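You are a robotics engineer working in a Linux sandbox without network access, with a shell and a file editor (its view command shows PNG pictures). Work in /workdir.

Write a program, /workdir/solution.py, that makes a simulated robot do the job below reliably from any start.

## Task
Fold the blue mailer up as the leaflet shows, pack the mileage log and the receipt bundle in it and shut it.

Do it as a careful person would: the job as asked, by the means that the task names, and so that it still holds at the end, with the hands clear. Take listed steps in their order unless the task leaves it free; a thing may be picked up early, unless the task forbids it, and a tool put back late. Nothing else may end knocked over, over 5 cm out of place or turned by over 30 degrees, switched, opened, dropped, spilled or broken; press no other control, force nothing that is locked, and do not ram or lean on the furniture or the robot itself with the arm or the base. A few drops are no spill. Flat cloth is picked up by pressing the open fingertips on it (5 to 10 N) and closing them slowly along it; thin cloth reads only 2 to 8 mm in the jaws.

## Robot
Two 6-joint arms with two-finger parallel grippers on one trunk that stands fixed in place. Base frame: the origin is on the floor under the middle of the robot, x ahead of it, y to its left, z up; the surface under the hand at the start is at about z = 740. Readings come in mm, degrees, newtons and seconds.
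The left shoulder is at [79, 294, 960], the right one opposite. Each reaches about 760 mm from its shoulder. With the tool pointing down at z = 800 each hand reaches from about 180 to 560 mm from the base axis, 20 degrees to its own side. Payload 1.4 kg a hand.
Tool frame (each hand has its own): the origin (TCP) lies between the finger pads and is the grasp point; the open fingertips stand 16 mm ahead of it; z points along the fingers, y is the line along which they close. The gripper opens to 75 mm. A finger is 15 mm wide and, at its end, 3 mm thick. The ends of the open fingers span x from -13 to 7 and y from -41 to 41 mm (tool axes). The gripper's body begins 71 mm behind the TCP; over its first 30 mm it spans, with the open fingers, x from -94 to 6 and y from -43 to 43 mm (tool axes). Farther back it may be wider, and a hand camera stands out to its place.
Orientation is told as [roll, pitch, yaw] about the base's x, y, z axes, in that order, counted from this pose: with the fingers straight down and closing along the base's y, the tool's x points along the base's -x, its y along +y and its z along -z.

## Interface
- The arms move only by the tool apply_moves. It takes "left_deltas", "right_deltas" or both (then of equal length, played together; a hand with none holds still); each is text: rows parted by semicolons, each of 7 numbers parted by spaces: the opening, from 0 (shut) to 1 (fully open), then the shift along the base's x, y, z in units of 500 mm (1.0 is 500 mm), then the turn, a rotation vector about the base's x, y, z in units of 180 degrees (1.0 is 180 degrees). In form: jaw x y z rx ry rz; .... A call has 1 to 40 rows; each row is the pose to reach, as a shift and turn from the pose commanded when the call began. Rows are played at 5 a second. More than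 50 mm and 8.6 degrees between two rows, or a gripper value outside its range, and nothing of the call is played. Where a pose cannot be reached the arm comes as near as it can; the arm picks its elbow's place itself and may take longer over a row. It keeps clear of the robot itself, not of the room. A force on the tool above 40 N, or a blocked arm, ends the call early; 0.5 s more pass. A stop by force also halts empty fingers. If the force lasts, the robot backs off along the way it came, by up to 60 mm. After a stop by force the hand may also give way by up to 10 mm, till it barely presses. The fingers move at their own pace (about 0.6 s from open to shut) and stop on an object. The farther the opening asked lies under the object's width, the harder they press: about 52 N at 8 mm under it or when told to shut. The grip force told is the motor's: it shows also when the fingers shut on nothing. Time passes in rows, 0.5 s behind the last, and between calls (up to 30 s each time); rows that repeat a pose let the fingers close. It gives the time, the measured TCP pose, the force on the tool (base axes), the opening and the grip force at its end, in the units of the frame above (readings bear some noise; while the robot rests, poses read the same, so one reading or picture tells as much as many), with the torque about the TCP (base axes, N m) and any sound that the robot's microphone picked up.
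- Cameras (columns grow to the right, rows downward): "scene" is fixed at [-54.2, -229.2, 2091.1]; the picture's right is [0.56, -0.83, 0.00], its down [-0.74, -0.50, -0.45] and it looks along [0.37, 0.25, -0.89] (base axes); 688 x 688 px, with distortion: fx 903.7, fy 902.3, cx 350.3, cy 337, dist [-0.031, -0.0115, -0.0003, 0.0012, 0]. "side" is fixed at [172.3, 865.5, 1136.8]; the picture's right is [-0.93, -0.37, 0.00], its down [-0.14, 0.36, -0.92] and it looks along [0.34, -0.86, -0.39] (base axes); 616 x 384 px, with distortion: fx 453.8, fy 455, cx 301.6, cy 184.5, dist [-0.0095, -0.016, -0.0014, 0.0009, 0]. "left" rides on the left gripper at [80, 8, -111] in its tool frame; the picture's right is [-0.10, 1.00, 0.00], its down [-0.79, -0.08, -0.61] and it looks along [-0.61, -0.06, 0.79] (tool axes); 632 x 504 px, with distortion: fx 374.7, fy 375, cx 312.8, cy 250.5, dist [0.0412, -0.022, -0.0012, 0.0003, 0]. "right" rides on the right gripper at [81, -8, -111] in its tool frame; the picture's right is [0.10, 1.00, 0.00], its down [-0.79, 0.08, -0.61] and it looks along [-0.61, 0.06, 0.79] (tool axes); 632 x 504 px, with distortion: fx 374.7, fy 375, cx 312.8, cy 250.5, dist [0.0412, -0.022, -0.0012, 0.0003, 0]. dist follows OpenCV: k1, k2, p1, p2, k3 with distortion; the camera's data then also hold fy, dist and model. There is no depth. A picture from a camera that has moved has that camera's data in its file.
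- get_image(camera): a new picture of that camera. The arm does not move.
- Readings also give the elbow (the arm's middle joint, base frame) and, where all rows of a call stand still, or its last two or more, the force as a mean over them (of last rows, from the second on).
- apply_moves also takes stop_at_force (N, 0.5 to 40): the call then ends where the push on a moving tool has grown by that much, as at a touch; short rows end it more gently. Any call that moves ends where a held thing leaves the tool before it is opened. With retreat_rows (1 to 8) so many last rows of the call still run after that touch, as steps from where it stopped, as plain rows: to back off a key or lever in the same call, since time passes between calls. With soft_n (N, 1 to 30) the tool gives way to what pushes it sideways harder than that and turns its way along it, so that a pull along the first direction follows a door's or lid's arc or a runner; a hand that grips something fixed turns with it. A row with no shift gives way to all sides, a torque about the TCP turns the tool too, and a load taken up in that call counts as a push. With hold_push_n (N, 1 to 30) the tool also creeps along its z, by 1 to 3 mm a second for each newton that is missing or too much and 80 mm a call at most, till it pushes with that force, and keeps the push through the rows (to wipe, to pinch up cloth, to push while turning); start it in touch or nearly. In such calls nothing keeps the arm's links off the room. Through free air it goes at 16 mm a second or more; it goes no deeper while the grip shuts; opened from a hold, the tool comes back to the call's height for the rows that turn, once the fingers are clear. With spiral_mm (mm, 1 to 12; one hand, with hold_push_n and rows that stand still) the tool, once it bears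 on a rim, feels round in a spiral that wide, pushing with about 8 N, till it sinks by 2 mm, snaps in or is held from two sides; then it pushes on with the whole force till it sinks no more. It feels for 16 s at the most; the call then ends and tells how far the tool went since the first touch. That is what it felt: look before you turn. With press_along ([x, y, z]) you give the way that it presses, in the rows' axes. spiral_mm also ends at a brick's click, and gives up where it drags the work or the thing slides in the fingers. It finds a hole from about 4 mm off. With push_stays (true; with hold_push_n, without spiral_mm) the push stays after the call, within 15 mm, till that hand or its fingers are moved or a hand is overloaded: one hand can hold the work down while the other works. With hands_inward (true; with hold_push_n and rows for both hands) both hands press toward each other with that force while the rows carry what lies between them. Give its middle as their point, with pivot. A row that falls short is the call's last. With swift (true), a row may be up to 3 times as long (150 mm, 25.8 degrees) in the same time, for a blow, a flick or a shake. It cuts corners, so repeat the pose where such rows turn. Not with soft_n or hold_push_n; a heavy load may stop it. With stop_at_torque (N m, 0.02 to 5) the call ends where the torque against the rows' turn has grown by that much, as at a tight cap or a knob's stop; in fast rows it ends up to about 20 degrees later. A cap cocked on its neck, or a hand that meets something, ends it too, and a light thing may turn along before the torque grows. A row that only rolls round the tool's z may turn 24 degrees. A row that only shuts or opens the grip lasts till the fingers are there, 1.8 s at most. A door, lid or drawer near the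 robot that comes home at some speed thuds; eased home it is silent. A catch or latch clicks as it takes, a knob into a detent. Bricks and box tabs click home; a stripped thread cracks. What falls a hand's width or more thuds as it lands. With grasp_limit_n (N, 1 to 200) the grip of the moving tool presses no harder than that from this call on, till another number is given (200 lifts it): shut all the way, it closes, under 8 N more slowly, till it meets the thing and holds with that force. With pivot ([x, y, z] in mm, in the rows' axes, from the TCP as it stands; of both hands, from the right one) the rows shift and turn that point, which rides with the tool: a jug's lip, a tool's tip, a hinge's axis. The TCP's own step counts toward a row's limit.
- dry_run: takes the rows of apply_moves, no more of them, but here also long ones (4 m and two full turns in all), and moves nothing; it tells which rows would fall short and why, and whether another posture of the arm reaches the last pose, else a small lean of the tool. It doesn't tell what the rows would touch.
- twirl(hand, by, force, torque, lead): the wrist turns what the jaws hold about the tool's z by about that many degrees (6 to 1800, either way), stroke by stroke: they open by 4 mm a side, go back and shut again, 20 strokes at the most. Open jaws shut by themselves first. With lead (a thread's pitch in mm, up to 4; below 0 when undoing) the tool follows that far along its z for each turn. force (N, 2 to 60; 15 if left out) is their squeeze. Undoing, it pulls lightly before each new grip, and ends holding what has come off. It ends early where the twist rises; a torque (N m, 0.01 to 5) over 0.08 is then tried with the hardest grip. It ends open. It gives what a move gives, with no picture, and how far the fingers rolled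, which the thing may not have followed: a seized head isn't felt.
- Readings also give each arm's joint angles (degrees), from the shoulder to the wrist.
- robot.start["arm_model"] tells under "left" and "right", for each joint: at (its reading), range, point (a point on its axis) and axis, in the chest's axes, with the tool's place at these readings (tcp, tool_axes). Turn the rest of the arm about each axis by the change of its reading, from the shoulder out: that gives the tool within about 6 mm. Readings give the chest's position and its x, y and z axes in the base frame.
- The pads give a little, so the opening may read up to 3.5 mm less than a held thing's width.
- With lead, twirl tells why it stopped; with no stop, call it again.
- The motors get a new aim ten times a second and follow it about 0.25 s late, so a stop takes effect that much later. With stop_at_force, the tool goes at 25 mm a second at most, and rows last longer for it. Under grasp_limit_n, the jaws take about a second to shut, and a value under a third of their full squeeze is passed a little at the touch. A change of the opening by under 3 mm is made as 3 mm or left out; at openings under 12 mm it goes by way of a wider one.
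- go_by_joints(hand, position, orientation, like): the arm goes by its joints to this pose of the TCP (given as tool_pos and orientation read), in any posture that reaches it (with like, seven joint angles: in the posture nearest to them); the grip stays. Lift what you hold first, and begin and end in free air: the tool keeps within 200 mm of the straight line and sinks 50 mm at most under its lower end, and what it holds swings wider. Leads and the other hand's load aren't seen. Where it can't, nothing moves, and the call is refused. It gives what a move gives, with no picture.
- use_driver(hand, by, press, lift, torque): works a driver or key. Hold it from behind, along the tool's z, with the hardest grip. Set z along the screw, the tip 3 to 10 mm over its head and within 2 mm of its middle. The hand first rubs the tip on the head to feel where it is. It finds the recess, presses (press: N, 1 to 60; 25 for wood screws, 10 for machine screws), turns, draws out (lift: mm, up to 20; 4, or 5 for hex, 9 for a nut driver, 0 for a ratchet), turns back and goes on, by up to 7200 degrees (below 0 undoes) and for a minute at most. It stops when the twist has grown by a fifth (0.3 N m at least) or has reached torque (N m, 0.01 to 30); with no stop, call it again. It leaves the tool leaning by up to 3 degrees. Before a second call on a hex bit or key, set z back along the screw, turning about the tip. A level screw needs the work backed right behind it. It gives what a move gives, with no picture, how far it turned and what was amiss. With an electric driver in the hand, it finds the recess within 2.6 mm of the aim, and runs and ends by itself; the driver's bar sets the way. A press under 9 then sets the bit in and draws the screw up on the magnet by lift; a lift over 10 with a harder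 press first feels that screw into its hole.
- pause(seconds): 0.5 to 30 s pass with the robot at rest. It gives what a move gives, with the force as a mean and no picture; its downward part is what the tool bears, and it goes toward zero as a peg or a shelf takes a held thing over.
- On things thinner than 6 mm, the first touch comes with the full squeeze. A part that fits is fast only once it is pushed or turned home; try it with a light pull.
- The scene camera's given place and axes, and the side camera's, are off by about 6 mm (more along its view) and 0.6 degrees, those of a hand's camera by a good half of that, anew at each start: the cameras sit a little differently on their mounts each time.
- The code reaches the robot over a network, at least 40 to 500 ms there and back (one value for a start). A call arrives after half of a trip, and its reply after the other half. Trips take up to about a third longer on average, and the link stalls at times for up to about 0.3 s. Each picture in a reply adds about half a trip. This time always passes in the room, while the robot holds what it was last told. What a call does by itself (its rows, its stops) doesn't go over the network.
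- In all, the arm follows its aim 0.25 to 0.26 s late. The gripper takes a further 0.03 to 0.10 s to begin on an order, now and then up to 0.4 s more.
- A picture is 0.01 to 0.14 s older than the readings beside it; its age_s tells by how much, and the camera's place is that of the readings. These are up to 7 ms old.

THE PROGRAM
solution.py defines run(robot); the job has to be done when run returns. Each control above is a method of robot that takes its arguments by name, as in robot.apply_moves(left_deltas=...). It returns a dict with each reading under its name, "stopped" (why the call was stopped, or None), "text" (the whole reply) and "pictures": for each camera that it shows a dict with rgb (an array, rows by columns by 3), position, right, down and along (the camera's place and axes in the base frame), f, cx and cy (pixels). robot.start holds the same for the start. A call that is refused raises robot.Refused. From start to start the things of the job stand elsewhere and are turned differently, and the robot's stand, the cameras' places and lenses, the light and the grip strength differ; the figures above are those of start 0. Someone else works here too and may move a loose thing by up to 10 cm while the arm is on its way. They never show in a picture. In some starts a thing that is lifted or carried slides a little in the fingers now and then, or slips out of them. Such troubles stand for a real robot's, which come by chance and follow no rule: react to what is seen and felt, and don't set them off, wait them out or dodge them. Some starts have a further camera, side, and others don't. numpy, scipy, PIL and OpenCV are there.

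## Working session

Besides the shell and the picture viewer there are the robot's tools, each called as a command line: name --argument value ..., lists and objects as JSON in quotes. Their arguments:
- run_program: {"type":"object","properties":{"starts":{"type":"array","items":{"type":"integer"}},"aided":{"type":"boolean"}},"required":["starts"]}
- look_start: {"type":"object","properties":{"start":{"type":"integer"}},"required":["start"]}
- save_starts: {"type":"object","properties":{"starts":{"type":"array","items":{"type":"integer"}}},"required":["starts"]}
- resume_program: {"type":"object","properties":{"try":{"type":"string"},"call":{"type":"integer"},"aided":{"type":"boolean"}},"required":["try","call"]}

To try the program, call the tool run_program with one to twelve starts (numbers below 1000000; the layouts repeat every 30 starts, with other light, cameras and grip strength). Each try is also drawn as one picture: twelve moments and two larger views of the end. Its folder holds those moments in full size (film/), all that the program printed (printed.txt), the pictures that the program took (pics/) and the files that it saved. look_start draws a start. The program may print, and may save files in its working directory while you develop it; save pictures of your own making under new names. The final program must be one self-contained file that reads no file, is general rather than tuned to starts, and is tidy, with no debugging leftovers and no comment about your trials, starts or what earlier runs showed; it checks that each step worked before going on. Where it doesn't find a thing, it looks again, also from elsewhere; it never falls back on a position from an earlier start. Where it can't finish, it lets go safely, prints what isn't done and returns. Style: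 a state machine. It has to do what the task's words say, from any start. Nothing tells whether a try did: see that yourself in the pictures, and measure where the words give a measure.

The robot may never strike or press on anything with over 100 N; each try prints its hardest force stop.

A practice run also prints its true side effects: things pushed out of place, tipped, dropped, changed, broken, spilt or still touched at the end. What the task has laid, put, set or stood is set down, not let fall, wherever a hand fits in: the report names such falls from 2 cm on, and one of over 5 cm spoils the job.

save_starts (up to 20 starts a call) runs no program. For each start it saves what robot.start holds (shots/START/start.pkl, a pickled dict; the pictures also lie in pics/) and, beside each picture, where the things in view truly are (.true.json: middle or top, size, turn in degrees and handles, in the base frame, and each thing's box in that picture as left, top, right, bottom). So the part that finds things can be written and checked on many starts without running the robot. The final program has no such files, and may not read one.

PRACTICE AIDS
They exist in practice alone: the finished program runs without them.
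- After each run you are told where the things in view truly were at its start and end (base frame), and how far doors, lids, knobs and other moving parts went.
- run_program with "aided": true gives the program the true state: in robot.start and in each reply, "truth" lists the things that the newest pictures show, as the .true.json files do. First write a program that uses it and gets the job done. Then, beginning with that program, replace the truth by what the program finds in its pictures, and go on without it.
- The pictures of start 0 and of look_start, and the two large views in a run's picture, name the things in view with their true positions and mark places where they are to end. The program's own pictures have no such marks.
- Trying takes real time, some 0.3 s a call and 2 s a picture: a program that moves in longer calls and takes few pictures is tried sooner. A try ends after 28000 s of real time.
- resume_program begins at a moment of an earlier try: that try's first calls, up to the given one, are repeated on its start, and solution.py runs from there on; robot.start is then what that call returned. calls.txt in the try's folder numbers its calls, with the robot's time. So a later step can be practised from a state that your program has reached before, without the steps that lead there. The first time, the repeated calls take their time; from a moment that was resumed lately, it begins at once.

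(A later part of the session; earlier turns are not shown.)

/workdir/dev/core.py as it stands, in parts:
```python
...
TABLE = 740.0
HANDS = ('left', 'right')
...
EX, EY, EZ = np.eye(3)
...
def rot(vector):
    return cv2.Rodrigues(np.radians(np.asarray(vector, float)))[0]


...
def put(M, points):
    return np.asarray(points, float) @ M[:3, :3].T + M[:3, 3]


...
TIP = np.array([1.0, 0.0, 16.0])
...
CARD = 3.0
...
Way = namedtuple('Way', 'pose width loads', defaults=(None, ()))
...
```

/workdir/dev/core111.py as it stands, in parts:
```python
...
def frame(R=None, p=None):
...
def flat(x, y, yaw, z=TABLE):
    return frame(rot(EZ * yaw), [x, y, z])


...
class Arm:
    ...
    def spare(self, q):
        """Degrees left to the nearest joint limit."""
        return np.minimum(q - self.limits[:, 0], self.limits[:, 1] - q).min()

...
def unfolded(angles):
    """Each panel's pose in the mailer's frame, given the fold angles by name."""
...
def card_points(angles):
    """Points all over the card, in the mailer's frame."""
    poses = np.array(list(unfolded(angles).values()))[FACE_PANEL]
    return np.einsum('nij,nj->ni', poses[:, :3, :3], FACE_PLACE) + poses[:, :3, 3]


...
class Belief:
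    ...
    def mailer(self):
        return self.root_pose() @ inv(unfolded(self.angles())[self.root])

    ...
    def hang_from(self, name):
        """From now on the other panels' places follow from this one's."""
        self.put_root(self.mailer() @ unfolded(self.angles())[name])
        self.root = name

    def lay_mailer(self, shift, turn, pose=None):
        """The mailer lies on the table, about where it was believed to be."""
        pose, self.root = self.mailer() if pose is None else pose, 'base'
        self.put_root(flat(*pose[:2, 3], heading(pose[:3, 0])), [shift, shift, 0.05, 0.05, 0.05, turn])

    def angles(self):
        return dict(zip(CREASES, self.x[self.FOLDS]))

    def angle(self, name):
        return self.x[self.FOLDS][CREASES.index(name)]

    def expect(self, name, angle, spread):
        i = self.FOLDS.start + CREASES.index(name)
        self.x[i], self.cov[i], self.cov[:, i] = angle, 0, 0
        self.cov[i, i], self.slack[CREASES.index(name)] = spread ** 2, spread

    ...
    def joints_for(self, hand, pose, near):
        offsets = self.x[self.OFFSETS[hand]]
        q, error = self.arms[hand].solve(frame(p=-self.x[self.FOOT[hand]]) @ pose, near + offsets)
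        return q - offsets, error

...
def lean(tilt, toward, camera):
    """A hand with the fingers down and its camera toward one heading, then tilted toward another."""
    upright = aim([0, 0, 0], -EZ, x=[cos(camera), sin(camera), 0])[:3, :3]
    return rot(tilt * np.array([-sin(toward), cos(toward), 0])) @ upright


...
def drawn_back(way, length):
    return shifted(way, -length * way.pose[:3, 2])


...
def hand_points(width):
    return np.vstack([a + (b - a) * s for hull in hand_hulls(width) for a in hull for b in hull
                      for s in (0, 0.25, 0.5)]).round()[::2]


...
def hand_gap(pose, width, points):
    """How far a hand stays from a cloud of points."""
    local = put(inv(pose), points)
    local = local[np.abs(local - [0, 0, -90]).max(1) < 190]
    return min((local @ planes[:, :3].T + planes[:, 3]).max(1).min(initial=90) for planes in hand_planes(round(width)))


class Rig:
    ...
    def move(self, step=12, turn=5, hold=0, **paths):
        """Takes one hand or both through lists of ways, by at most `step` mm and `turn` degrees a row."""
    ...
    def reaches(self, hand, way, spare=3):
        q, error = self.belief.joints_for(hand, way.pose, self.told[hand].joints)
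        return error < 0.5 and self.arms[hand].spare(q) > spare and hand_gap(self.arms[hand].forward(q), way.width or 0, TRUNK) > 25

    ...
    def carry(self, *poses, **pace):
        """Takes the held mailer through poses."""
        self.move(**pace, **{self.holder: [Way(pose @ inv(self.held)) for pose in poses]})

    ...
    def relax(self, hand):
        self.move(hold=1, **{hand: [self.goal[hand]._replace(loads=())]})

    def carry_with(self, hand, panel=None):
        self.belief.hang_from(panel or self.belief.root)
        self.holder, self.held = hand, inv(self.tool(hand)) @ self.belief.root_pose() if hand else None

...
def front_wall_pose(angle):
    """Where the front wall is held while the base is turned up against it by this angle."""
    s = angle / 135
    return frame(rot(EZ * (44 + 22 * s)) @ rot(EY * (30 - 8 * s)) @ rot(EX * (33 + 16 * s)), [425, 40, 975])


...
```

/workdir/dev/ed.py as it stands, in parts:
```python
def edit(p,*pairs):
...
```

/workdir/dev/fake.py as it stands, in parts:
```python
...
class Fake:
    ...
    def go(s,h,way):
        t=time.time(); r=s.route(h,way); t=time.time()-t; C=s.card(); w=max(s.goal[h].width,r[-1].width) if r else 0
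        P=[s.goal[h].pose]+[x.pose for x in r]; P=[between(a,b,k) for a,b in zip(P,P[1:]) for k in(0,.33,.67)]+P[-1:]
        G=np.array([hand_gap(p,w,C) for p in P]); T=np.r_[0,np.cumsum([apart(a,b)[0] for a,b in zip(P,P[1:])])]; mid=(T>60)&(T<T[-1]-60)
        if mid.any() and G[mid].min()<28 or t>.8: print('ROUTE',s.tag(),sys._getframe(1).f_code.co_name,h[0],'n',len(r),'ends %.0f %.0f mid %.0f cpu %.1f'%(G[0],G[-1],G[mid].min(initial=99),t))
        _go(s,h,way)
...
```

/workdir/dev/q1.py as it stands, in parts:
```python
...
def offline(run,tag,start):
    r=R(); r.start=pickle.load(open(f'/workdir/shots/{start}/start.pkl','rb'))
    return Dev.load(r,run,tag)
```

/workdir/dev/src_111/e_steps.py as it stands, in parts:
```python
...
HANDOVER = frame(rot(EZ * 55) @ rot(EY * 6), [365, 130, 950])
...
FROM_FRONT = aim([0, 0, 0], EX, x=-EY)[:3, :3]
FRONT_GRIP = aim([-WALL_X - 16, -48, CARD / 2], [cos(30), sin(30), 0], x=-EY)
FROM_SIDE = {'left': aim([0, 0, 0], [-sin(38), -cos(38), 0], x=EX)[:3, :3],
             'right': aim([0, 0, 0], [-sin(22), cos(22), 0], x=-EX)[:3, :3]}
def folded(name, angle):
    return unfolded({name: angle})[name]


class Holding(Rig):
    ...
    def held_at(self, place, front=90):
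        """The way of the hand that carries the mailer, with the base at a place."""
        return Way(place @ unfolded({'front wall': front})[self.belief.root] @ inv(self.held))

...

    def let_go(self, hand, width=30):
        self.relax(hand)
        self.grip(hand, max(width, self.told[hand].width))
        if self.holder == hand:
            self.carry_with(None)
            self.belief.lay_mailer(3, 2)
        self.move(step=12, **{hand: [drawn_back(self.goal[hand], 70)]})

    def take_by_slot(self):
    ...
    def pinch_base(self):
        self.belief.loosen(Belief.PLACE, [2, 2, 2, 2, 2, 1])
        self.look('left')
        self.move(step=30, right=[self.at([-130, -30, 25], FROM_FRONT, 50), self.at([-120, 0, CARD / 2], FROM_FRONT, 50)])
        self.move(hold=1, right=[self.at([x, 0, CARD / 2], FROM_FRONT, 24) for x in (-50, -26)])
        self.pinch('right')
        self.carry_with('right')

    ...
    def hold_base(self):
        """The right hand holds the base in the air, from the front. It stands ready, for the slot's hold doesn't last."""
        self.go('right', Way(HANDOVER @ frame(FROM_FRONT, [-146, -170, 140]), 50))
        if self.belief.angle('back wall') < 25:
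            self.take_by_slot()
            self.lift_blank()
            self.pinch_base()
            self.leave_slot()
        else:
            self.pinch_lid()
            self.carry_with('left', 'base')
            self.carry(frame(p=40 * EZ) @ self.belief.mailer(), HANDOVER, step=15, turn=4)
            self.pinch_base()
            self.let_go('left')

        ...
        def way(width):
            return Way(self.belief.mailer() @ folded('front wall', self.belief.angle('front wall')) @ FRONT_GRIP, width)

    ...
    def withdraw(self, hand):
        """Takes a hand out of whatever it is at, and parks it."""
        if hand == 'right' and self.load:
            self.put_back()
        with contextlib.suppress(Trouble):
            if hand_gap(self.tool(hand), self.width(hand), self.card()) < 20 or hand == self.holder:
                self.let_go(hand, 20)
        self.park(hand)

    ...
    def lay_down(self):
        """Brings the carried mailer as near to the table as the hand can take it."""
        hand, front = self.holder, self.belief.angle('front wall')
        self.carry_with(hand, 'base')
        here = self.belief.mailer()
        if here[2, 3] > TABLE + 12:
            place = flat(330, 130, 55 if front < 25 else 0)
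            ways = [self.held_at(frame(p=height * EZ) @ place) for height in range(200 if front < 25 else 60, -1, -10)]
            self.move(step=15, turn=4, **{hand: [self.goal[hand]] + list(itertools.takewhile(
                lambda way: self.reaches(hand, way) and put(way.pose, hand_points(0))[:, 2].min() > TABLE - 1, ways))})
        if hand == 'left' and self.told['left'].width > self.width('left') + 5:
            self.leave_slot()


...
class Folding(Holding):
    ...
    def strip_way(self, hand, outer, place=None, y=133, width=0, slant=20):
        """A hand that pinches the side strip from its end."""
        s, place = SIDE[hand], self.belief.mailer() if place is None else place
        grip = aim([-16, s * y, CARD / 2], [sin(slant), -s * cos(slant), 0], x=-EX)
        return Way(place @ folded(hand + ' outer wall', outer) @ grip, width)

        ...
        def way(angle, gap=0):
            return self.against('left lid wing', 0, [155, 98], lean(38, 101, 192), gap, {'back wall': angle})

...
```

```bash
cd /workdir; W=240 ./lg 114 | grep -v '^  flat\|^  seat' | head -50; W=240 ./lg 115 | head -50
```

```text
/workdir/runs/114_start28
loaded 111_start28 pre_lraise 0.7
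!! lraise work  call 99 snap 26
[TROUBLE] t=225 box [362, 238, 759] 11 tilt 18 fw=50 bw=81 lfe=94 lbe=88 low=2 rbe=-34 row=-1
Trouble in trying to raise the left side: probe
  look 31 right 66/73 at [355.8 237.1 741.5] 11 tilt 0 fw=53 bw=84 lfe=92 lbe=88 rbe=-41 | TRUE box [357, 237, 741] 11 tilt 0 fw=50 bw=83 lfe=94 rbe=-34 | ERR rbe-7
  look 32 scene 212/229 at [372.8 239.2 741.5] 10 tilt 0 fw=89 bw=84 lfe=93 lbe=88 rbe=-40 | TRUE box [374, 238, 742] 10 tilt 0 fw=89 bw=84 lfe=94 lbe=88 rbe=-33 | ERR rbe-7
  look 33 scene 248/273 at [358.5 102.1 844.5] 10 tilt 17 fw=50 bw=83 lfe=93 lbe=88 rbe=-41 | TRUE box [360, 102, 841] 10 tilt 17 fw=47 bw=84 lfe=94 lbe=88 rbe=-33 | ERR rbe-8
  look 34 left 108/117 at [358.9 103.2 840.5] 11 tilt 18 fw=47 bw=84 lfe=92 lbe=88 rbe=-41 | TRUE box [360, 102, 841] 10 tilt 17 fw=47 bw=84 lfe=94 rbe=-33 | ERR rbe-8
  look 35 left 143/166 at [374.8 239.1 741.5] 4 tilt 0 fw=86 bw=84 lfe=92 lbe=88 low=40 rbe=-37 | TRUE box [373, 238, 741] 3 tilt 0 fw=87 bw=84 lfe=94 liw=1 rbe=-33 
[lraise] t=279 box [373, 238, 741] 3 tilt 0 fw=87 bw=84 lfe=94 liw=1 rbe=-33
  look 37 left 178/208 at [374.6 237.9 741.5] 4 tilt 0 fw=86 bw=92 lfe=91 lbe=86 low=39 rbe=-37 | TRUE box [372, 238, 741] 3 tilt 0 fw=88 bw=91 liw=1 rbe=-33 
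[rbw] t=288 box [372, 238, 741] 3 tilt 0 fw=88 bw=91 liw=1 rbe=-33
   >> 313.9 ['stopped in row 3 (left hand): LEFT']
   >> 319.0 ['heard: click']
[llock] t=328 box [369, 239, 741] 3 tilt 0 fw=89 bw=89 lfe=89 lbe=89 low=90 lwt=94 liw=85
trouble103=103 search_lraise=111 pre_lraise=119 pre_rbw=132 pre_llock=137 
/workdir/runs/115_start28
loaded 111_start28 pre_fw 1.2
!! fw work  call 62 snap 16
[TROUBLE] t=128 box [427, 30, 933] 23 tilt 63 fw=-2 bw=81 lbe=-37 rbe=-37
Trouble in trying to fold up the front wall: probe
  look 21 scene 152/166 at [ 352.3 -146.4  741.5] -23 tilt 0 bw=89 lbe=-38 rbe=-31 | TRUE box [349, -150, 747] -23 tilt 3 bw=86 lbe=-29 | ERR lbe-9
  look 22 left 122/128 at [ 345.1 -154.   741.5] -23 tilt 0 bw=88 lbe=-31 rbe=-30 | TRUE box [349, -150, 747] -23 tilt 3 bw=86 lbe=-29 
!! fw take_hold take_hold>hold_base>carry>move>move>order_for call 81 snap 23
[TROUBLE] t=162 box [349, -150, 747] -23 tilt 3 bw=86 lbe=-29
Trouble in trying to fold up the front wall: the left hand cannot reach [ 347.  219. 1049.]
  look 28 scene 155/167 at [ 352.2 -146.7  741.5] -23 tilt 0 bw=88 lbe=-31 rbe=-31 | TRUE box [349, -150, 747] -23 tilt 3 bw=86 lbe=-29 
  look 29 left 129/137 at [ 351.3 -147.4  741.5] -23 tilt 0 bw=88 lbe=-31 rbe=-29 | TRUE box [349, -150, 747] -23 tilt 3 bw=86 lbe=-29 
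!! fw take_hold take_hold>hold_base>carry>move>move>order_for call 101 snap 30
[TROUBLE] t=202 box [348, -150, 747] -23 tilt 2 bw=86 lbe=-29
Trouble in trying to fold up the front wall: the left hand cannot reach [ 347.  216. 1050.]
  look 35 scene 167/171 at [ 348.4 -148.1  741.5] -23 tilt 0 bw=86 lbe=-31 rbe=-30 | TRUE box [347, -150, 742] -23 tilt 0 bw=85 lbe=-29 
  look 36 left 129/138 at [ 350.3 -147.8  741.5] -23 tilt 0 bw=87 lbe=-28 rbe=-31 | TRUE box [347, -150, 742] -23 tilt 0 bw=85 lbe=-29 
!! fw take_hold take_hold>hold_base>carry>move>move>order_for call 121 snap 37
[TROUBLE] t=242 box [347, -149, 742] -23 tilt 0 bw=87 lbe=-29
Trouble in trying to fold up the front wall: the left hand cannot reach [ 347.  217. 1048.]
  look 42 scene 166/168 at [ 347.7 -147.9  741.5] -23 tilt 0 bw=88 lbe=-28 rbe=-30 | TRUE box [347, -149, 741] -23 tilt 0 bw=87 lbe=-29 
  look 43 left 130/139 at [ 347.7 -147.7  741.5] -23 tilt 0 bw=88 lbe=-28 rbe=-28 | TRUE box [347, -149, 741] -23 tilt 0 bw=87 lbe=-29 
!! fw take_hold take_hold>hold_base>carry>move>move>order_for call 141 snap 44
[TROUBLE] t=282 box [347, -150, 741] -23 tilt 0 bw=88 lbe=-29
Trouble in trying to fold up the front wall: the left hand cannot reach [ 347.  216. 1050.]
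Not done: fold up the front wall, turn in the left ears, raise the left side, right the back wall, lock the left side, turn in the right ears, raise the right side, lock the right side, pack the mileage log, pack the receipt bundle, fold th
trouble66=66 search_fw=74 trouble85=85 search_fw_94=94 trouble105=105 search_fw_114=114 trouble125=125 search_fw_134=134 trouble145=145 
```

```bash
cd /workdir/dev; cat q1.py | head -30; cat fake.py | sed -n 1,80p
```

```text
from dv import *
import glob
class R:
    class Refused(Exception): pass
def offline(run,tag,start):
    r=R(); r.start=pickle.load(open(f'/workdir/shots/{start}/start.pkl','rb'))
    return Dev.load(r,run,tag)
"""kinematic dry run of exp.run: python3 fake.py [start]"""
import dv,os,sys,core,numpy as np,pickle,time
from core import *
import clear
N=int(sys.argv[1]) if len(sys.argv)>1 else 27
class Fake:
    class Refused(Exception): pass
    def pause(s,**k): return s.start
    go_by_joints=pause
    start=pickle.load(open(f'/workdir/shots/{N}/start.pkl','rb'))
import json
TR={t['name']:t for f in __import__('glob').glob(f'/workdir/shots/{N}/pics/*.true.json') for t in json.load(open(f))['things']}
import inspect
def STEP(): return [f.function for f in inspect.stack(0) if f.filename.endswith('core.py') and f.function not in ('move','go','grip','carry','go_any','play','relax','pinch')][0]
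def STEP0(): return sys._getframe(2).f_code.co_name
MARG={}
def play(s,rows):
    for h in rows[0]:
        prev=s.told[h].pose; part=[r[h] for r in rows]
        for pose,w,q in part:
            d=apart(prev,pose); prev=pose
            if d[0]>49 or d[1]>8.5: print('BIG ROW',d)
            if clear.margin(h,q)<2: print('LIMIT',STEP(),h,np.argmin(np.minimum(q-s.arms[h].limits[:,0],s.arms[h].limits[:,1]-q)))
            k=(s.tag(),STEP(),h[0]); L=s.arms[h].limits; m=np.minimum(q-L[:,0],L[:,1]-q); o=MARG.get(k,(99,0,999)); MARG[k]=(*min(o[:2],(m.min(),m.argmin())),min(o[2],q[2]))
            if hand_gap(pose,w,TRUNK)<20: print('TRUNK',STEP(),h,round(hand_gap(pose,w,TRUNK)/4)*4)
            X=put(pose,hand_points(round(w)))
            if h==s.holder and s.held is not None:
                C=put(pose@s.held@inv(unfolded(s.belief.angles())[s.belief.root]),card_points(s.belief.angles())); X=np.vstack([X,C])
                if clear.beamgap(C)<14: print('CARD-BEAM',STEP(),round(clear.beamgap(C)))
            X=X[X[:,1]>-40]
            if len(X) and len(s.room):
                d=(s.room[:,0].min()+.65*(X[:,2]-TABLE)-X[:,0]).min()*.84
                if d<5: print('LEAFLET',STEP(),h,round(d/5)*5)
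        if os.environ.get('VERB') and STEP() in os.environ['VERB'].split(','):
            for pose,w,q in part[::2]+part[-1:]: print('    ',STEP(),h[0],q.round().astype(int),clear.show('',inv(s.belief.mailer())@s.belief.tool(h,q),w,s.belief.angles(),8))
        s.told[h]=part[-1]
    if s.held is not None: s.belief.put_root(s.tool(s.holder)@s.held)
    s.reading['t']+=len(part)*.2+.8; return len(rows),None
def rep(s,tag,*a,**k):
    B=inv(s.belief.mailer()); o=f'{tag} t={s.reading["t"]:.0f}'
    for h in HANDS:
        w=s.goal[h]
        if norm((B@w.pose)[:3,3])<260: o+=f"  {h[0].upper()} {put(B@w.pose,TIP)} q{s.told[h].joints.round().astype(int)}"+clear.show('',B@w.pose,w.width,s.belief.angles(),5)
    print(o,'gap %.0f'%clear.handgap(*s.told['left'][:2],*s.told['right'][:2]))
D=dv.Dev; D.play=play; D.snap=D.say=rep; D.peek=D.save=D.trust=lambda *a,**k:None; D.picture=lambda *a,**k:None
D.look=lambda *a,**k:Sighting(100,100)
D.tool=lambda s,h:s.goal[h].pose if hasattr(s,'goal') else s.read_pose(h); D.joints=lambda s,h:s.told[h].joints if hasattr(s,'told') else Rig.joints(s,h)
def wd(s,h):
    if not hasattr(s,'told'): return 75
    if STEP0() in('pinch','flatten_wall'): return 9
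    return 0 if STEP0()=='take_by_slot' else max(2.,s.told[h].width)
D.width=wd
D.tip_on_mailer=lambda s,h,point=TIP:put(inv(s.belief.mailer())@s.tool(h),point)-[0,0,3*(abs(put(inv(s.belief.mailer())@s.tool(h),TIP)[1])>74)]
Belief.fit=lambda *a,**k:Sighting(100,100); Belief.after=lambda s,*a:(s,Sighting(100,100)); Belief.see_fingertips=lambda *a:None; Belief.camera=lambda *a:None
m=TR['blue mailer']; core.find_outline=lambda *a:flat(*m['centre'][:2],m['yaw']+90)
Fake.start['right_gripper_force']=30
D.see_item=lambda s,c,it,*a,**k:flat(*TR[it.name]['centre'][:2],TR[it.name]['yaw'],744)
D.seen_grip=lambda s,it,g:g
_seat=D.seat_tab
def seat(s,h): _seat(s,h); s.clicks+=1
D.seat_tab=seat
core.find_lid=lambda *a:90; Belief.camera=lambda *a:np.eye(4)
dv.FAKE=True
if os.environ.get('ROUTES'):
    _go=D.go
    def go(s,h,way):
        t=time.time(); r=s.route(h,way); t=time.time()-t; C=s.card(); w=max(s.goal[h].width,r[-1].width) if r else 0
        P=[s.goal[h].pose]+[x.pose for x in r]; P=[between(a,b,k) for a,b in zip(P,P[1:]) for k in(0,.33,.67)]+P[-1:]
        G=np.array([hand_gap(p,w,C) for p in P]); T=np.r_[0,np.cumsum([apart(a,b)[0] for a,b in zip(P,P[1:])])]; mid=(T>60)&(T<T[-1]-60)
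        if mid.any() and G[mid].min()<28 or t>.8: print('ROUTE',s.tag(),sys._getframe(1).f_code.co_name,h[0],'n',len(r),'ends %.0f %.0f mid %.0f cpu %.1f'%(G[0],G[-1],G[mid].min(initial=99),t))
        _go(s,h,way)
    D.go=go
exec(os.environ.get('PRE',''),core.__dict__)
t=time.time(); D(Fake()).run(); print('cpu',round(time.time()-t,1))

if os.environ.get('MARG'): print(' | '.join(f'{k[0]} {k[1]} {k[2]} m{v[0]:.0f}(j{v[1]}) e{v[2]:.0f}' for k,v in MARG.items() if k[0] in os.environ['MARG'].split(',') and (v[0]<12 or v[2]<55) and k[1]!='park'))
```

```bash
cd /workdir/dev; cat > ho2.py <<'E'
from q1 import *
g=offline('115_start28','search_fw',28); b=g.belief; b.x[:36]=0
grip=frame(FROM_SIDE['left'], [138, 50, CARD / 2] - FROM_SIDE['left'] @ TIP)
def marg(h,pose,w=30):
    q,e=b.joints_for(h,pose,g.told[h].joints)
    return -99 if e>.5 or hand_gap(pose,w,TRUNK)<35 else min(g.arms[h].spare(q),q[2]-40)
res=[]
for yaw in range(10,70,10):
 for pitch in(0,6):
  for x in(335,365,395):
   for y in (40,85,130):
    for z in(860,900,950):
      P=frame(rot(EZ*yaw)@rot(EY*pitch),[x,y,z])
      L=min(marg('left',P@unfolded({'back wall':bw})['lid']@grip) for bw in(78,90))
      if L<5: continue
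      Rr=min(marg('right',P@frame(FROM_FRONT,np.array(p)-FROM_FRONT@TIP)) for p in([-130,-30,25],[-120,0,1.5],[-26,0,1.5],[-130,-170,140]))
      res.append((min(L,Rr),L,Rr,yaw,pitch,x,y,z))
for r in sorted(res)[::-1][:14]: print(np.round(r))
E
time python3 ho2.py
```

```text
[ 13.  16.  13.  20.   0. 335. 130. 950.]
[ 13.  14.  13.  20.   0. 365. 130. 950.]
[ 12.  12.  13.  20.   0. 395. 130. 950.]
[ 12.  12.  12.  10.   0. 395.  85. 950.]
[ 11.  11.  20.  20.   6. 365. 130. 950.]
[ 11.  11.  16.  20.   6. 335. 130. 950.]
[ 11.  11.  24.  20.   6. 395. 130. 950.]
[  8.   8.  10.  10.   6. 365.  85. 950.]
[  7.  14.   7.  10.   0. 365.  85. 950.]
[  6.  10.   6.  10.   6. 335.  85. 950.]
[  2.  15.   2.  10.   0. 335.  85. 950.]
[-99.  24. -99.  10.   0. 335. 130. 860.]
[-99.  23. -99.  10.   0. 365. 130. 860.]
[-99.  20. -99.  10.   0. 395. 130. 860.]
real	0m9.459s
user	0m9.544s
sys	0m0.068s
```

```bash
cd /workdir/dev; python3 - <<'E'
from ed import edit
edit('e_steps.py',
("""        self.go('right', Way(HANDOVER @ frame(FROM_FRONT, [-146, -170, 140]), 50))
        if self.belief.angle('back wall') < 25:
""","""        lies_flat = self.belief.angle('back wall') < 25
        self.go('right', Way((HANDOVER if lies_flat else LID_HANDOVER) @ frame(FROM_FRONT, [-146, -170, 140]), 50))
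        if lies_flat:
"""),
("""            self.carry(frame(p=40 * EZ) @ self.belief.mailer(), HANDOVER, step=15, turn=4)
""","""            self.carry(frame(p=30 * EZ) @ self.belief.mailer(), frame(p=-160 * EZ) @ LID_HANDOVER, LID_HANDOVER, step=15, turn=4)
"""),
("""ALOFT = ""","""LID_HANDOVER = frame(rot(EZ * 20) @ rot(EY * 4), [365, 130, 950])
ALOFT = """))
E
python3 mk.py; PRE="
_h=Holding.hold_base
def hb(s):
    s.belief.expect('back wall',85,3); _h(s)
for i in (0,1): PLAN[i]=PLAN[i]._replace(hold=hb)
" MARG=bw python3 fake.py 28 | grep -v LEAFLET | head -8;  PRE="
_h=Holding.hold_base
def hb(s):
    s.belief.expect('back wall',40,3); _h(s)
for i in (0,1): PLAN[i]=PLAN[i]._replace(hold=hb)
" MARG=bw python3 fake.py 28 | grep -v LEAFLET | sed -n '1,4p;$p'
```

```text
!! bw take_hold take_hold>hb>hold_base>let_go>move>move>order_for call 2 snap 1
TROUBLE t=68  L [54.5 50.  92.7] q[-12   7 104  67  37 103]: llw=1b  R [-26.    0.    1.5] q[ 77  37 117 -57 147 -84]: b=-2f fw=-3b lfe=-2f gap 85
Trouble in trying to fold up the back wall: the left hand cannot reach [ 389.  265. 1090.]
!! bw take_hold take_hold>hb>hold_base>let_go>move>move>order_for call 2 snap 1
TROUBLE t=119  L [54.5 50.  92.7] q[-12   7 104  67  37 103]: llw=1b  R [-26.    0.    1.5] q[ 77  37 117 -57 147 -84]: b=-2f fw=-3b lfe=-2f gap 85
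Trouble in trying to fold up the back wall: the left hand cannot reach [ 389.  265. 1090.]
!! bw take_hold take_hold>hb>hold_base>let_go>move>move>order_for call 2 snap 1
TROUBLE t=171  L [54.5 50.  92.7] q[-12   7 104  67  37 103]: llw=1b  R [-26.    0.    1.5] q[ 77  37 117 -57 147 -84]: b=-2f fw=-3b lfe=-2f gap 85
!! bw take_hold take_hold>hb>hold_base>pinch_lid>go call 2 snap 1
TROUBLE t=46 gap 257
Trouble in trying to fold up the back wall: the left hand finds no clear way to [489. 360. 844.]
!! bw take_hold take_hold>hb>hold_base>pinch_lid>go call 2 snap 1
bw calibrate r m20(j3) e51
```

resume_program --try "111_start28" --call 61 --aided true

```text
start 28: the program ran to its end; ended at 240 s after 72 calls; force stops 0; side effects: none; picture: runs/116_start28/film.png
truly, at the start (base frame, mm): blue mailer middle [359.0, 185.0, 741.0], turned -76.0 degrees; mileage log middle [508.0, -163.0, 752.0], turned 8.0 degrees; blue mailer inside top [363.0, 186.0, 743.0], turned -76.0 degrees; receipt bundle middle [514.0, -262.0, 752.0], turned -1.0 degrees; blue mailer front wall middle [288.0, 167.0, 741.0], turned to 0.0 degrees (shut 90.0, open 0.0); blue mailer back wall middle [431.0, 203.0, 741.0], turned to -0.0 degrees (shut 90.0, open 0.0); blue mailer right outer wall middle [387.0, 77.0, 741.0], turned to -0.0 degrees (shut 90.0, open 0.0); blue mailer right front ear middle [314.0, 70.0, 741.0], turned to -0.0 degrees (shut 90.0, open 0.0); blue mailer right back ear middle [454.0, 105.0, 741.0], turned to 0.0 degrees (shut 90.0, open 0.0); blue mailer right wall top middle [394.0, 47.0, 741.0], turned to -0.0 degrees (shut 90.0, open 0.0); blue mailer left outer wall middle [332.0, 292.0, 741.0], turned to -0.0 degrees (shut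 90.0, open 0.0); blue mailer left front ear middle [265.0, 264.0, 741.0], turned to -0.0 degrees (shut 90.0, open 0.0); blue mailer left back ear middle [405.0, 299.0, 741.0], turned to 0.0 degrees (shut 90.0, open 0.0); blue mailer right inner wall middle [401.0, 18.0, 741.0], turned to -0.0 degrees (shut 90.0, open 0.0); blue mailer lid middle [502.0, 220.0, 741.0], turned to -0.0 degrees (shut 90.0, open 0.0); blue mailer left wall top middle [325.0, 322.0, 741.0], turned to -0.0 degrees (shut 90.0, open 0.0)
truly, at the end (base frame, mm): blue mailer middle [381.0, -428.0, 812.0], turned -147.0 degrees; mileage log middle [508.0, -163.0, 752.0], turned 8.0 degrees; blue mailer inside top [382.0, -429.0, 808.0], turned -147.0 degrees; receipt bundle middle [514.0, -262.0, 752.0], turned -1.0 degrees; blue mailer right front ear middle [294.0, -478.0, 884.0], turned to 0.2 degrees (shut 90.0, open 0.0); blue mailer front wall middle [377.0, -423.0, 886.0], turned to -1.1 degrees (shut 90.0, open 0.0); blue mailer right outer wall middle [288.0, -489.0, 812.0], turned to -0.1 degrees (shut 90.0, open 0.0); blue mailer right wall top middle [262.0, -506.0, 812.0], turned to 0.4 degrees (shut 90.0, open 0.0); blue mailer right inner wall middle [237.0, -523.0, 812.0], turned to 0.2 degrees (shut 90.0, open 0.0); blue mailer left front ear middle [461.0, -368.0, 885.0], turned to 0.2 degrees (shut 90.0, open 0.0); blue mailer right back ear middle [315.0, -505.0, 753.0], turned to -27.3 degrees (shut 90.0, open 0.0); blue mailer back wall middle [398.0, -453.0, 762.0], turned to 78.6 degrees (shut 90.0, open 0.0); blue mailer left outer wall middle [473.0, -367.0, 813.0], turned to 0.1 degrees (shut 90.0, open 0.0); blue mailer right lid wing middle [361.0, -563.0, 752.0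], turned to -0.1 degrees (shut 90.0, open 0.0); blue mailer lid middle [437.0, -513.0, 753.0], turned to -0.4 degrees (shut 90.0, open 0.0); blue mailer left wall top middle [499.0, -350.0, 813.0], turned to -0.2 degrees (shut 90.0, open 0.0)
truly, parts that move: blue mailer front wall turns from 90 (shut) to 0 (open) degrees: 0 at the start, -2.4 to 1 on the way, -1.1 at the end; blue mailer back wall turns from 90 (shut) to 0 (open) degrees: -0 at the start, -0 to 87.6 on the way, 78.6 at the end; blue mailer right outer wall turns from 90 (shut) to 0 (open) degrees: -0 at the start, -0.3 to 0.2 on the way, -0.1 at the end; blue mailer right front ear turns from 90 (shut) to 0 (open) degrees: -0 at the start, -0 to 0.2 on the way, 0.2 at the end; blue mailer right back ear turns from 90 (shut) to 0 (open) degrees: 0 at the start, -37.1 to 0 on the way, -27.3 at the end; blue mailer right wall top turns from 90 (shut) to 0 (open) degrees: -0 at the start, -0.1 to 0.4 on the way, 0.4 at the end; blue mailer left outer wall turns from 90 (shut) to 0 (open) degrees: -0 at the start, -0.3 to 0.3 on the way, 0.1 at the end; blue mailer left front ear turns from 90 (shut) to 0 (open) degrees: -0 at the start, -0 to 0.5 on the way, 0.2 at the end
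```

```bash
cd /workdir; W=240 ./lg | head -50
```

```text
/workdir/runs/116_start28
loaded 111_start28 pre_fw 1.2
!! fw work  call 62 snap 16
[TROUBLE] t=128 box [427, 30, 933] 23 tilt 63 fw=-2 bw=81 lbe=-37 rbe=-37
Trouble in trying to fold up the front wall: probe
  look 21 scene 232/238 at [ 333.  -129.5  741.5] -21 tilt 0 bw=88 lbe=-39 rbe=-32 | TRUE box [331, -131, 741] -22 tilt 0 bw=86 lbe=-29 | ERR lbe-9
  look 22 left 123/128 at [ 332.3 -130.1  741.5] -21 tilt 0 bw=88 lbe=-30 rbe=-31 | TRUE box [331, -131, 741] -22 tilt 0 bw=86 lbe=-29 
  look 23 left 68/96 at [366.2 132.  942.6] 20 tilt 3 bw=88 lbe=-30 rbe=-21 | TRUE box [366, 130, 949] 19 tilt 3 bw=82 lbe=-29 rbe=-29 | ERR rbe+8
!! fw take_hold take_hold>hold_base>pinch_base>move>move>order_for call 82 snap 24
[TROUBLE] t=166 box [366, 130, 950] 19 tilt 3 bw=82 lbe=-29 rbe=-29
Trouble in trying to fold up the front wall: the right hand cannot reach [238.  54. 959.]
   >> 177.7 ['heard: thud']
  look 29 scene 245/279 at [400.  126.6 741.5] 16 tilt 0 bw=87 lbe=-33 rbe=-25 | TRUE box [401, 125, 741] 15 tilt 0 fw=1 bw=86 lbe=-29 rbe=-29 
  look 30 left 140/152 at [399.9 126.5 741.5] 16 tilt 0 bw=88 lbe=-30 rbe=-21 | TRUE box [401, 125, 741] 15 tilt 0 fw=1 bw=86 lbe=-29 rbe=-29 | ERR rbe+8
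  look 31 left 69/97 at [366.5 132.7 939.9] 19 tilt 2 bw=89 lbe=-30 rbe=-21 | TRUE box [365, 132, 940] 19 tilt 3 fw=1 bw=82 lbe=-29 rbe=-29 | ERR rbe+9
!! fw take_hold take_hold>hold_base>let_go>move>move>order_for call 107 snap 32
[TROUBLE] t=214 box [365, 132, 940] 19 tilt 3 fw=1 bw=82 lbe=-29 rbe=-29
Trouble in trying to fold up the front wall: the left hand cannot reach [ 383.  263. 1094.]
!! fw search search>search>find_mailer call 120 snap 37
[TROUBLE] t=234 box [381, -428, 812] -57 tilt 86 fw=-1 bw=79 rbe=-27
Trouble in trying to fold up the front wall: the mailer is nowhere to be seen
!! fw search search>search>find_mailer call 127 snap 42
[TROUBLE] t=237 box [381, -428, 812] -57 tilt 86 fw=-1 bw=79 rbe=-27
Trouble in trying to fold up the front wall: the mailer is nowhere to be seen
Not done: fold up the front wall, turn in the left ears, raise the left side, right the back wall, lock the left side, turn in the right ears, raise the right side, lock the right side, pack the mileage log, pack the receipt bundle, fold th
trouble66=66 search_fw=74 trouble86=86 search_fw_94=94 trouble111=111 trouble124=124 trouble131=131 
```

```bash
cd /workdir/dev; cat > ho2.py <<'E'
from q1 import *
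from scipy.optimize import minimize
g=offline('115_start28','search_fw',28); b=g.belief; b.x[:36]=0
grip=frame(FROM_SIDE['left'], [138, 50, CARD / 2] - FROM_SIDE['left'] @ TIP)
print(g.arms['left'].limits.T)
near={h:g.told[h].joints for h in HANDS}
def marg(h,pose,w=30):
    q,e=b.joints_for(h,pose,near[h])
    return min(g.arms[h].spare(q),q[2]-40,hand_gap(pose,w,TRUNK)-30)-e
def P_(v): return frame(rot(EZ*v[0])@rot(EY*v[1])@rot(EX*v[2]),v[3:]*3)
def ms(v):
    P=P_(v)
    L=min(marg('left',P@unfolded({'back wall':bw})['lid']@grip@frame(p=[0,0,-k])) for bw,k in((50,0),(50,70),(90,0),(90,70)))
    Rr=min(marg('right',P@frame(FROM_FRONT,np.array(p)-FROM_FRONT@TIP)) for p in([-130,-30,25],[-26,0,1.5],[-130,-170,140]))
    C=put(P,card_points({'back wall':85})); room=min((490+.65*(C[:,2]-TABLE)-C[:,0]).min(),cdist(C[::5],TRUNK).min()-20)
    return L,Rr,room
for v0 in([20,4,0,365/3,130/3,950/3],[35,10,-15,400/3,100/3,950/3],[30,0,20,400/3,100/3,930/3]):
    r=minimize(lambda v:-min(ms(v))+.01*v[5],v0,method='Nelder-Mead',options=dict(maxfev=250,initial_simplex=np.vstack([v0,v0+8*np.eye(6)])))
    print(r.x[:3].round(),(r.x[3:]*3).round(),np.round(ms(r.x)))
E
time python3 ho2.py
```

```text
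[[-148.  -88.    2.  -88.    2. -118.]
 [ 173.  118.  175.   88.  178.  118.]]
[40.  2.  4.] [371. 182. 877.] [-29. -29.  43.]
[31. 10.  2.] [414. 118. 815.] [-26. -25. -17.]
[50. 18.  3.] [259. 145. 880.] [-11. -11.   7.]
real	0m44.827s
user	0m44.929s
sys	0m0.064s
```

```bash
cd /workdir/dev; cat > ho3.py <<'E'
exec(open('ho2.py').read().split('def ms')[0])
def ms(v,sl=30):
    P=P_(v); R=rot(EZ*sl)@FROM_FRONT
    L=[marg('left',P@unfolded({'back wall':bw})['lid']@grip@frame(p=[0,0,-k])) for bw,k in((60,0),(60,70),(75,70),(90,0),(90,70))]
    G=frame(R,np.array([-26,-10,1.5])-R@TIP)
    Rr=[marg('right',P@G@frame(p=[0,0,-k])) for k in(0,125)]+[marg('right',P@frame(R,[-146,-170,140]))]
    C=put(P,card_points({'back wall':85})); room=min((490+.65*(C[:,2]-TABLE)-C[:,0]).min(),cdist(C[::5],TRUNK).min()-20)
    return *L,*Rr,room
for yaw in(5,15,25):
  for x,y,z in((350,130,950),(350,130,900),(350,90,900),(380,100,920),(330,160,900)):
    for pitch in(6,14): print(yaw,pitch,x,y,z,np.round(ms(np.array([yaw,pitch,0,x/3,y/3,z/3]))).astype(int))
R=rot(EZ*30)@FROM_FRONT; G=frame(R,np.array([-26,-10,1.5])-R@TIP)
print(marg('right',ALOFT@G),marg('right',front_wall_pose(0)@G))
E
time python3 ho3.py
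```

```text
[[-148.  -88.    2.  -88.    2. -118.]
 [ 173.  118.  175.   88.  178.  118.]]
5 6 350 130 950 [-172 -246 -235    6  -78   25   23   26  119]
5 14 350 130 950 [-209 -279 -261   -8 -125   43   30   38  132]
5 6 350 130 900 [ -88 -236 -110   16  -20   -5   -3   16   84]
5 14 350 130 900 [-149 -233 -244    9  -54   13   22   27   94]
5 6 350 90 900 [ -50 -181  -63   24    4   -5   -3   11   84]
5 14 350 90 900 [ -97 -257 -115   17  -16   13   16   23   94]
5 6 380 100 920 [-134 -217 -163   17  -19   13    8   17  120]
5 14 380 100 920 [-233 -242 -222    8  -63   32   20   29  130]
5 6 330 160 900 [ -97 -283 -133   10  -45   -7   -3   21   69]
5 14 330 160 900 [-150 -243 -231    4  -76   11   20   31   81]
15 6 350 130 950 [ -66 -222  -98   18  -23   20   13   22  114]
15 14 350 130 950 [-103 -230 -144   11  -52   38   19   35  125]
15 6 350 130 900 [ -18 -128  -38   22    6   -5  -27   11   75]
15 14 350 130 900 [ -52 -273  -72   22    0   15   14   24   87]
15 6 350 90 900 [  4 -77   0  10  16  -5 -74   8  75]
15 14 350 90 900 [ -16 -122  -32   11    9   15    5   21   87]
15 6 380 100 920 [ -24 -166  -37   12    9   10  -10   15  112]
15 14 380 100 920 [ -65 -219  -80   13    2   28   10   27  122]
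15 6 330 160 900 [ -36 -156  -63   21   -4   -5   -2   14   62]
15 14 330 160 900 [ -67 -230  -95   15  -26   12   21   26   73]
25 6 350 130 950 [  -4 -108  -39    8    4   17    5   22  107]
25 14 350 130 950 [ -33 -145  -66    9   -5   35   12   32  113]
25 6 350 130 900 [  9 -51   2   8  16  -6 -87  11  67]
25 14 350 130 900 [  2 -82 -15   9  10  17   6  24  75]
25 6 350 90 900 [   2  -12   12  -19   14  -16 -115    9   67]
25 14 350 90 900 [  5 -40   6 -14  16  17 -14  22  75]
25 6 380 100 920 [  4 -47   6 -10  14   8 -42  16 103]
25 14 380 100 920 [  4 -84  -6  -6  15  25   5  29 102]
25 6 330 160 900 [  3 -77 -20  21   6  -7 -50  13  54]
25 14 330 160 900 [ -14 -107  -42   21    2   13   12   25   60]
-255.47218200061803 37.41667585680388
real	0m2.371s
user	0m2.459s
sys	0m0.088s
```

```bash
cd /workdir/dev; cat > ho3.py <<'E'
exec(open('ho2.py').read().split('def ms')[0])
def ms(v,sl=0):
    P=P_(v); R=rot(EZ*sl)@FROM_FRONT
    L=[marg('left',P@unfolded({'back wall':bw})['lid']@grip) for bw in(60,75,90)]
    G=frame(R,np.array([-26,0,1.5])-R@TIP)
    Rr=[marg('right',P@G@frame(p=p)) for p in([0,0,0],[0,0,-95],[80,0,0])]+[marg('right',P@frame(R,np.array([-130,-30,25])-R@TIP)),marg('right',P@frame(R,[-146,-170,140]))]
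    C=put(P,card_points({'back wall':85})); room=min((490+.65*(C[:,2]-TABLE)-C[:,0]).min(),cdist(C[::5],TRUNK).min()-20)
    return *L,*Rr,room
o=[]
for yaw in(22,28,34):
  for x,y,z in itertools.product((340,370,400),(100,135,170),(920,950)):
    for pitch in(10,16,22): m=np.round(ms(np.array([yaw,pitch,0,x/3,y/3,z/3]))).astype(int); o.append((m[1:].min(),yaw,pitch,x,y,z,m.tolist()))
for r in sorted(o)[::-1][:12]: print(r)
E
time python3 ho3.py
```

```text
[[-148.  -88.    2.  -88.    2. -118.]
 [ 173.  118.  175.   88.  178.  118.]]
(np.int64(12), 34, 16, 340, 170, 920, [-4, 13, 12, 29, 37, 31, 40, 35, 71])
(np.int64(12), 28, 10, 370, 170, 920, [-19, 12, 15, 14, 26, 31, 33, 35, 95])
(np.int64(12), 22, 10, 370, 135, 920, [-22, 12, 13, 15, 24, 30, 26, 32, 103])
(np.int64(12), 22, 10, 340, 135, 920, [-12, 12, 16, 15, 20, 15, 21, 31, 84])
(np.int64(11), 34, 10, 340, 170, 920, [3, 14, 11, 15, 25, 15, 34, 32, 67])
(np.int64(11), 28, 10, 400, 170, 920, [-28, 11, 12, 31, 29, 32, 38, 33, 75])
(np.int64(11), 28, 10, 340, 170, 920, [-14, 11, 19, 15, 25, 16, 28, 33, 75])
(np.int64(11), 22, 10, 400, 135, 920, [-36, 11, 11, 32, 29, 30, 30, 34, 92])
(np.int64(10), 34, 10, 340, 170, 950, [-12, 10, 11, 37, 34, 34, 37, 33, 95])
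(np.int64(9), 34, 22, 370, 170, 920, [-28, 9, 9, 45, 45, 40, 48, 35, 86])
(np.int64(9), 28, 22, 340, 135, 920, [-20, 10, 9, 38, 34, 43, 37, 40, 83])
(np.int64(8), 34, 22, 340, 170, 920, [-23, 8, 13, 35, 41, 42, 43, 37, 75])
real	0m5.793s
user	0m5.959s
sys	0m0.036s
```

```bash
cd /workdir/dev; python3 - <<'E'
from ed import edit
edit('e_steps.py',
("LID_HANDOVER = frame(rot(EZ * 20) @ rot(EY * 4), [365, 130, 950])","LID_HANDOVER = frame(rot(EZ * 33) @ rot(EY * 13), [345, 168, 922])"),
("""            self.carry(frame(p=30 * EZ) @ self.belief.mailer(), frame(p=-160 * EZ) @ LID_HANDOVER, LID_HANDOVER, step=15, turn=4)
            self.pinch_base()
            self.let_go('left')
""","""            self.carry(frame(p=30 * EZ) @ self.belief.mailer(), flat(345, 140, 25, TABLE + 45), LID_HANDOVER, step=15, turn=4)
            self.pinch_base()
            self.grip('left', 36)
            self.carry(self.belief.mailer() @ frame(p=-90 * EY))
"""),
("""    def let_go(self, hand, width=30):
        self.relax(hand)
        self.grip(hand, max(width, self.told[hand].width))
        if self.holder == hand:
            self.carry_with(None)
            self.belief.lay_mailer(3, 2)
        self.move(step=12, **{hand: [drawn_back(self.goal[hand], 70)]})
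""","""    def let_go(self, hand, width=30, back=70):
        self.relax(hand)
        self.grip(hand, max(width, self.told[hand].width))
        if self.holder == hand:
            self.carry_with(None)
            self.belief.lay_mailer(3, 2)
        ways = [drawn_back(self.goal[hand], length) for length in range(10, back + 1, 10)]
        self.move(**{hand: [self.goal[hand], *itertools.takewhile(lambda way: self.reaches(hand, way, 1.5), ways)][-1:]})
"""),
("self.let_go(hand, 20)","self.let_go(hand, 20, 90)"),
("""        hand, front = self.holder, self.belief.angle('front wall')
        self.carry_with(hand, 'base')
        here = self.belief.mailer()
        if here[2, 3] > TABLE + 12:
            place = flat(330, 130, 55 if front < 25 else 0)
            ways = [self.held_at(frame(p=height * EZ) @ place) for height in range(200 if front < 25 else 60, -1, -10)]
            self.move(step=15, turn=4, **{hand: [self.goal[hand]] + list(itertools.takewhile(
                lambda way: self.reaches(hand, way) and put(way.pose, hand_points(0))[:, 2].min() > TABLE - 1, ways))})
        if hand""","""        hand = self.holder
        self.carry_with(hand, 'base')
        height = self.belief.mailer()[2, 3] - TABLE
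        if height > 12:
            points = np.vstack([card_points(self.belief.angles()), put(inv(self.held), hand_points(20))])
            for pitch, yaw, x in itertools.product(range(0, 31, 5), (0, 20, 40, 55), (330, 365)):
                place = flat(x, 150, yaw) @ frame(rot(EY * pitch))
                place[2, 3] += TABLE - put(place, points)[:, 2].min()
                poses = [frame(p=up * EZ) @ place for up in (min(height, 130), 0)]
                if all(self.reaches(hand, self.held_at(pose)) for pose in poses):
                    self.carry(*poses, step=15, turn=4)
                    break
        if hand"""))
E
python3 mk.py; cat > ld5.py <<'E'
from q1 import *
def test(name,g):
    hand=g.holder; g.carry_with(hand,'base'); height=g.belief.mailer()[2,3]-TABLE
    points = np.vstack([card_points(g.belief.angles()), put(inv(g.held), hand_points(20))]); o=[]
    for pitch, yaw, x in itertools.product(range(0, 31, 5), (0, 20, 40, 55), (330, 365)):
        place = flat(x, 150, yaw) @ frame(rot(EY * pitch)); place[2, 3] += TABLE - put(place, points)[:, 2].min()
        poses = [frame(p=up * EZ) @ place for up in (min(height, 130), 0)]
        if all(g.reaches(hand, g.held_at(pose)) for pose in poses): o.append((pitch,yaw,x,round(place[2,3]-TABLE)))
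    print(name,hand,round(height),o[:6])
for tag in('pre_bw','pre_fw'): test(tag,offline('111_start28',tag,28))
g=offline('111_start28','pre_fw',28); g.belief.expect('front wall',0,1); g.held=inv(g.belief.mailer()@FRONT_GRIP)@g.belief.mailer(); g.goal['right']=Way(g.belief.mailer()@FRONT_GRIP,0); g.carry_with=lambda *a:None; test('front0',g)
for fw in(30,52):
    g.belief.expect('front wall',fw,1); g.held=inv(folded('front wall',fw)@FRONT_GRIP); test(f'front{fw}',g)
g.belief.expect('front wall',0,1); g.holder='left'; g.held=inv(g.strip_way('left',0,np.eye(4),135,0,0).pose); test('strip',g)
g.held=inv(unfolded({'back wall':85})['lid']@frame(FROM_SIDE['left'], [138, 50, CARD / 2] - FROM_SIDE['left'] @ TIP)); test('lid',g)
g.belief.expect('back wall',0,1); [g.belief.expect(h+' back ear',0,1) for h in HANDS]; R=lean(10,0,180); g.held=inv(frame(R,[0,76,0]-R@TIP)); test('slot',g)
E
python3 ld5.py
```

```text
pre_bw right 206 [(25, 0, 330, 101), (25, 0, 365, 101), (25, 20, 365, 101), (25, 40, 365, 101), (25, 55, 365, 101), (30, 0, 330, 120)]
pre_fw right 228 []
front0 right 228 [(15, 55, 365, 14), (20, 40, 365, 20), (20, 55, 330, 20), (20, 55, 365, 20), (25, 40, 365, 25), (25, 55, 330, 25)]
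front30 right 228 [(0, 40, 365, 2), (0, 55, 330, 2), (0, 55, 365, 2), (5, 40, 365, 3), (5, 55, 330, 3), (5, 55, 365, 3)]
front52 right 228 [(0, 0, 365, -2), (0, 20, 365, -2), (0, 40, 330, -2), (0, 40, 365, -2), (0, 55, 330, -2), (0, 55, 365, -2)]
strip left 228 []
lid left 228 [(0, 0, 330, -2), (0, 0, 365, -2), (0, 20, 330, -2), (0, 20, 365, -2), (5, 0, 330, 3), (5, 0, 365, 3)]
slot left 228 [(0, 0, 330, 1), (0, 0, 365, 1), (0, 20, 330, 1), (0, 20, 365, 1), (0, 40, 330, 1), (0, 40, 365, 1)]
```

```bash
cd /workdir/dev; cat > ld6.py <<'E'
exec(open('ld5.py').read().split('for tag in')[0])
def test(name,g):
    hand=g.holder; g.carry_with(hand,'base')
    points = np.vstack([card_points(g.belief.angles()), put(inv(g.held), hand_points(20))]); print(name)
    for yaw in(0,30,55,65):
      o=''
      for x,y in((340,150),(380,150),(380,60),(420,150)):
        o+=f' | {x},{y}:'
        for pitch in(0,10,20):
          place = flat(x, y, yaw) @ frame(rot(EY * pitch)); place[2, 3] += TABLE - put(place, points)[:, 2].min()
          h=next((up for up in range(0,200,15) if g.reaches(hand,g.held_at(frame(p=up*EZ)@place))),999); o+=f' {h+place[2,3]-TABLE:4.0f}'
      print(yaw,o)
for tag in('pre_bw','pre_fw'): test(tag,offline('111_start28',tag,28))
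g=offline('111_start28','pre_fw',28);g.carry_with=lambda *a:None; g.belief.hang_from('base')
g.belief.expect('front wall',0,1); g.holder='left'; g.held=inv(g.strip_way('left',0,np.eye(4),135,0,0).pose); test('strip',g)
E
time python3 ld6.py
```

```text
pre_bw
0  | 340,150:  178  146  111 | 380,150:  178  146   96 | 380,60:  178  146   96 | 420,150:  178  131   81
30  | 340,150:  193  161  141 | 380,150:  178  146  111 | 380,60:  208  146  111 | 420,150:  178  131   81
55  | 340,150:  193  161  141 | 380,150:  178  131   81 | 380,60:  238  146   81 | 420,150:  163   41   81
65  | 340,150:  208  161  126 | 380,150:  193   86   81 | 380,60:  238  146   81 | 420,150:  163   41   81
pre_fw
0  | 340,150:  180  146  110 | 380,150:  180  146   95 | 380,60:  180  146   95 | 420,150:  180  131   95
30  | 340,150:  195  161  140 | 380,150:  180  146  110 | 380,60:  210  146  110 | 420,150:  180  131   95
55  | 340,150:  210  161  140 | 380,150:  195  131   95 | 380,60:  240  146   95 | 420,150:  165   41   20
65  | 340,150:  210  161  125 | 380,150:  195   86   20 | 380,60:  240  146   50 | 420,150:  180   41   20
strip
0  | 340,150: 1040 1054 1065 | 380,150: 1040 1054 1065 | 380,60: 1040 1054 1065 | 420,150: 1040 1054 1065
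30  | 340,150: 1040 1054 1065 | 380,150: 1040 1054 1065 | 380,60:  236  250  261 | 420,150: 1040 1054 1065
55  | 340,150: 1040 1054 1065 | 380,150: 1040 1054 1065 | 380,60: 1040 1054 1065 | 420,150: 1040 1054 1065
65  | 340,150: 1040 1054 1065 | 380,150: 1040 1054 1065 | 380,60: 1040 1054 1065 | 420,150: 1040 1054 1065
real	0m15.774s
user	0m15.951s
sys	0m0.024s
```

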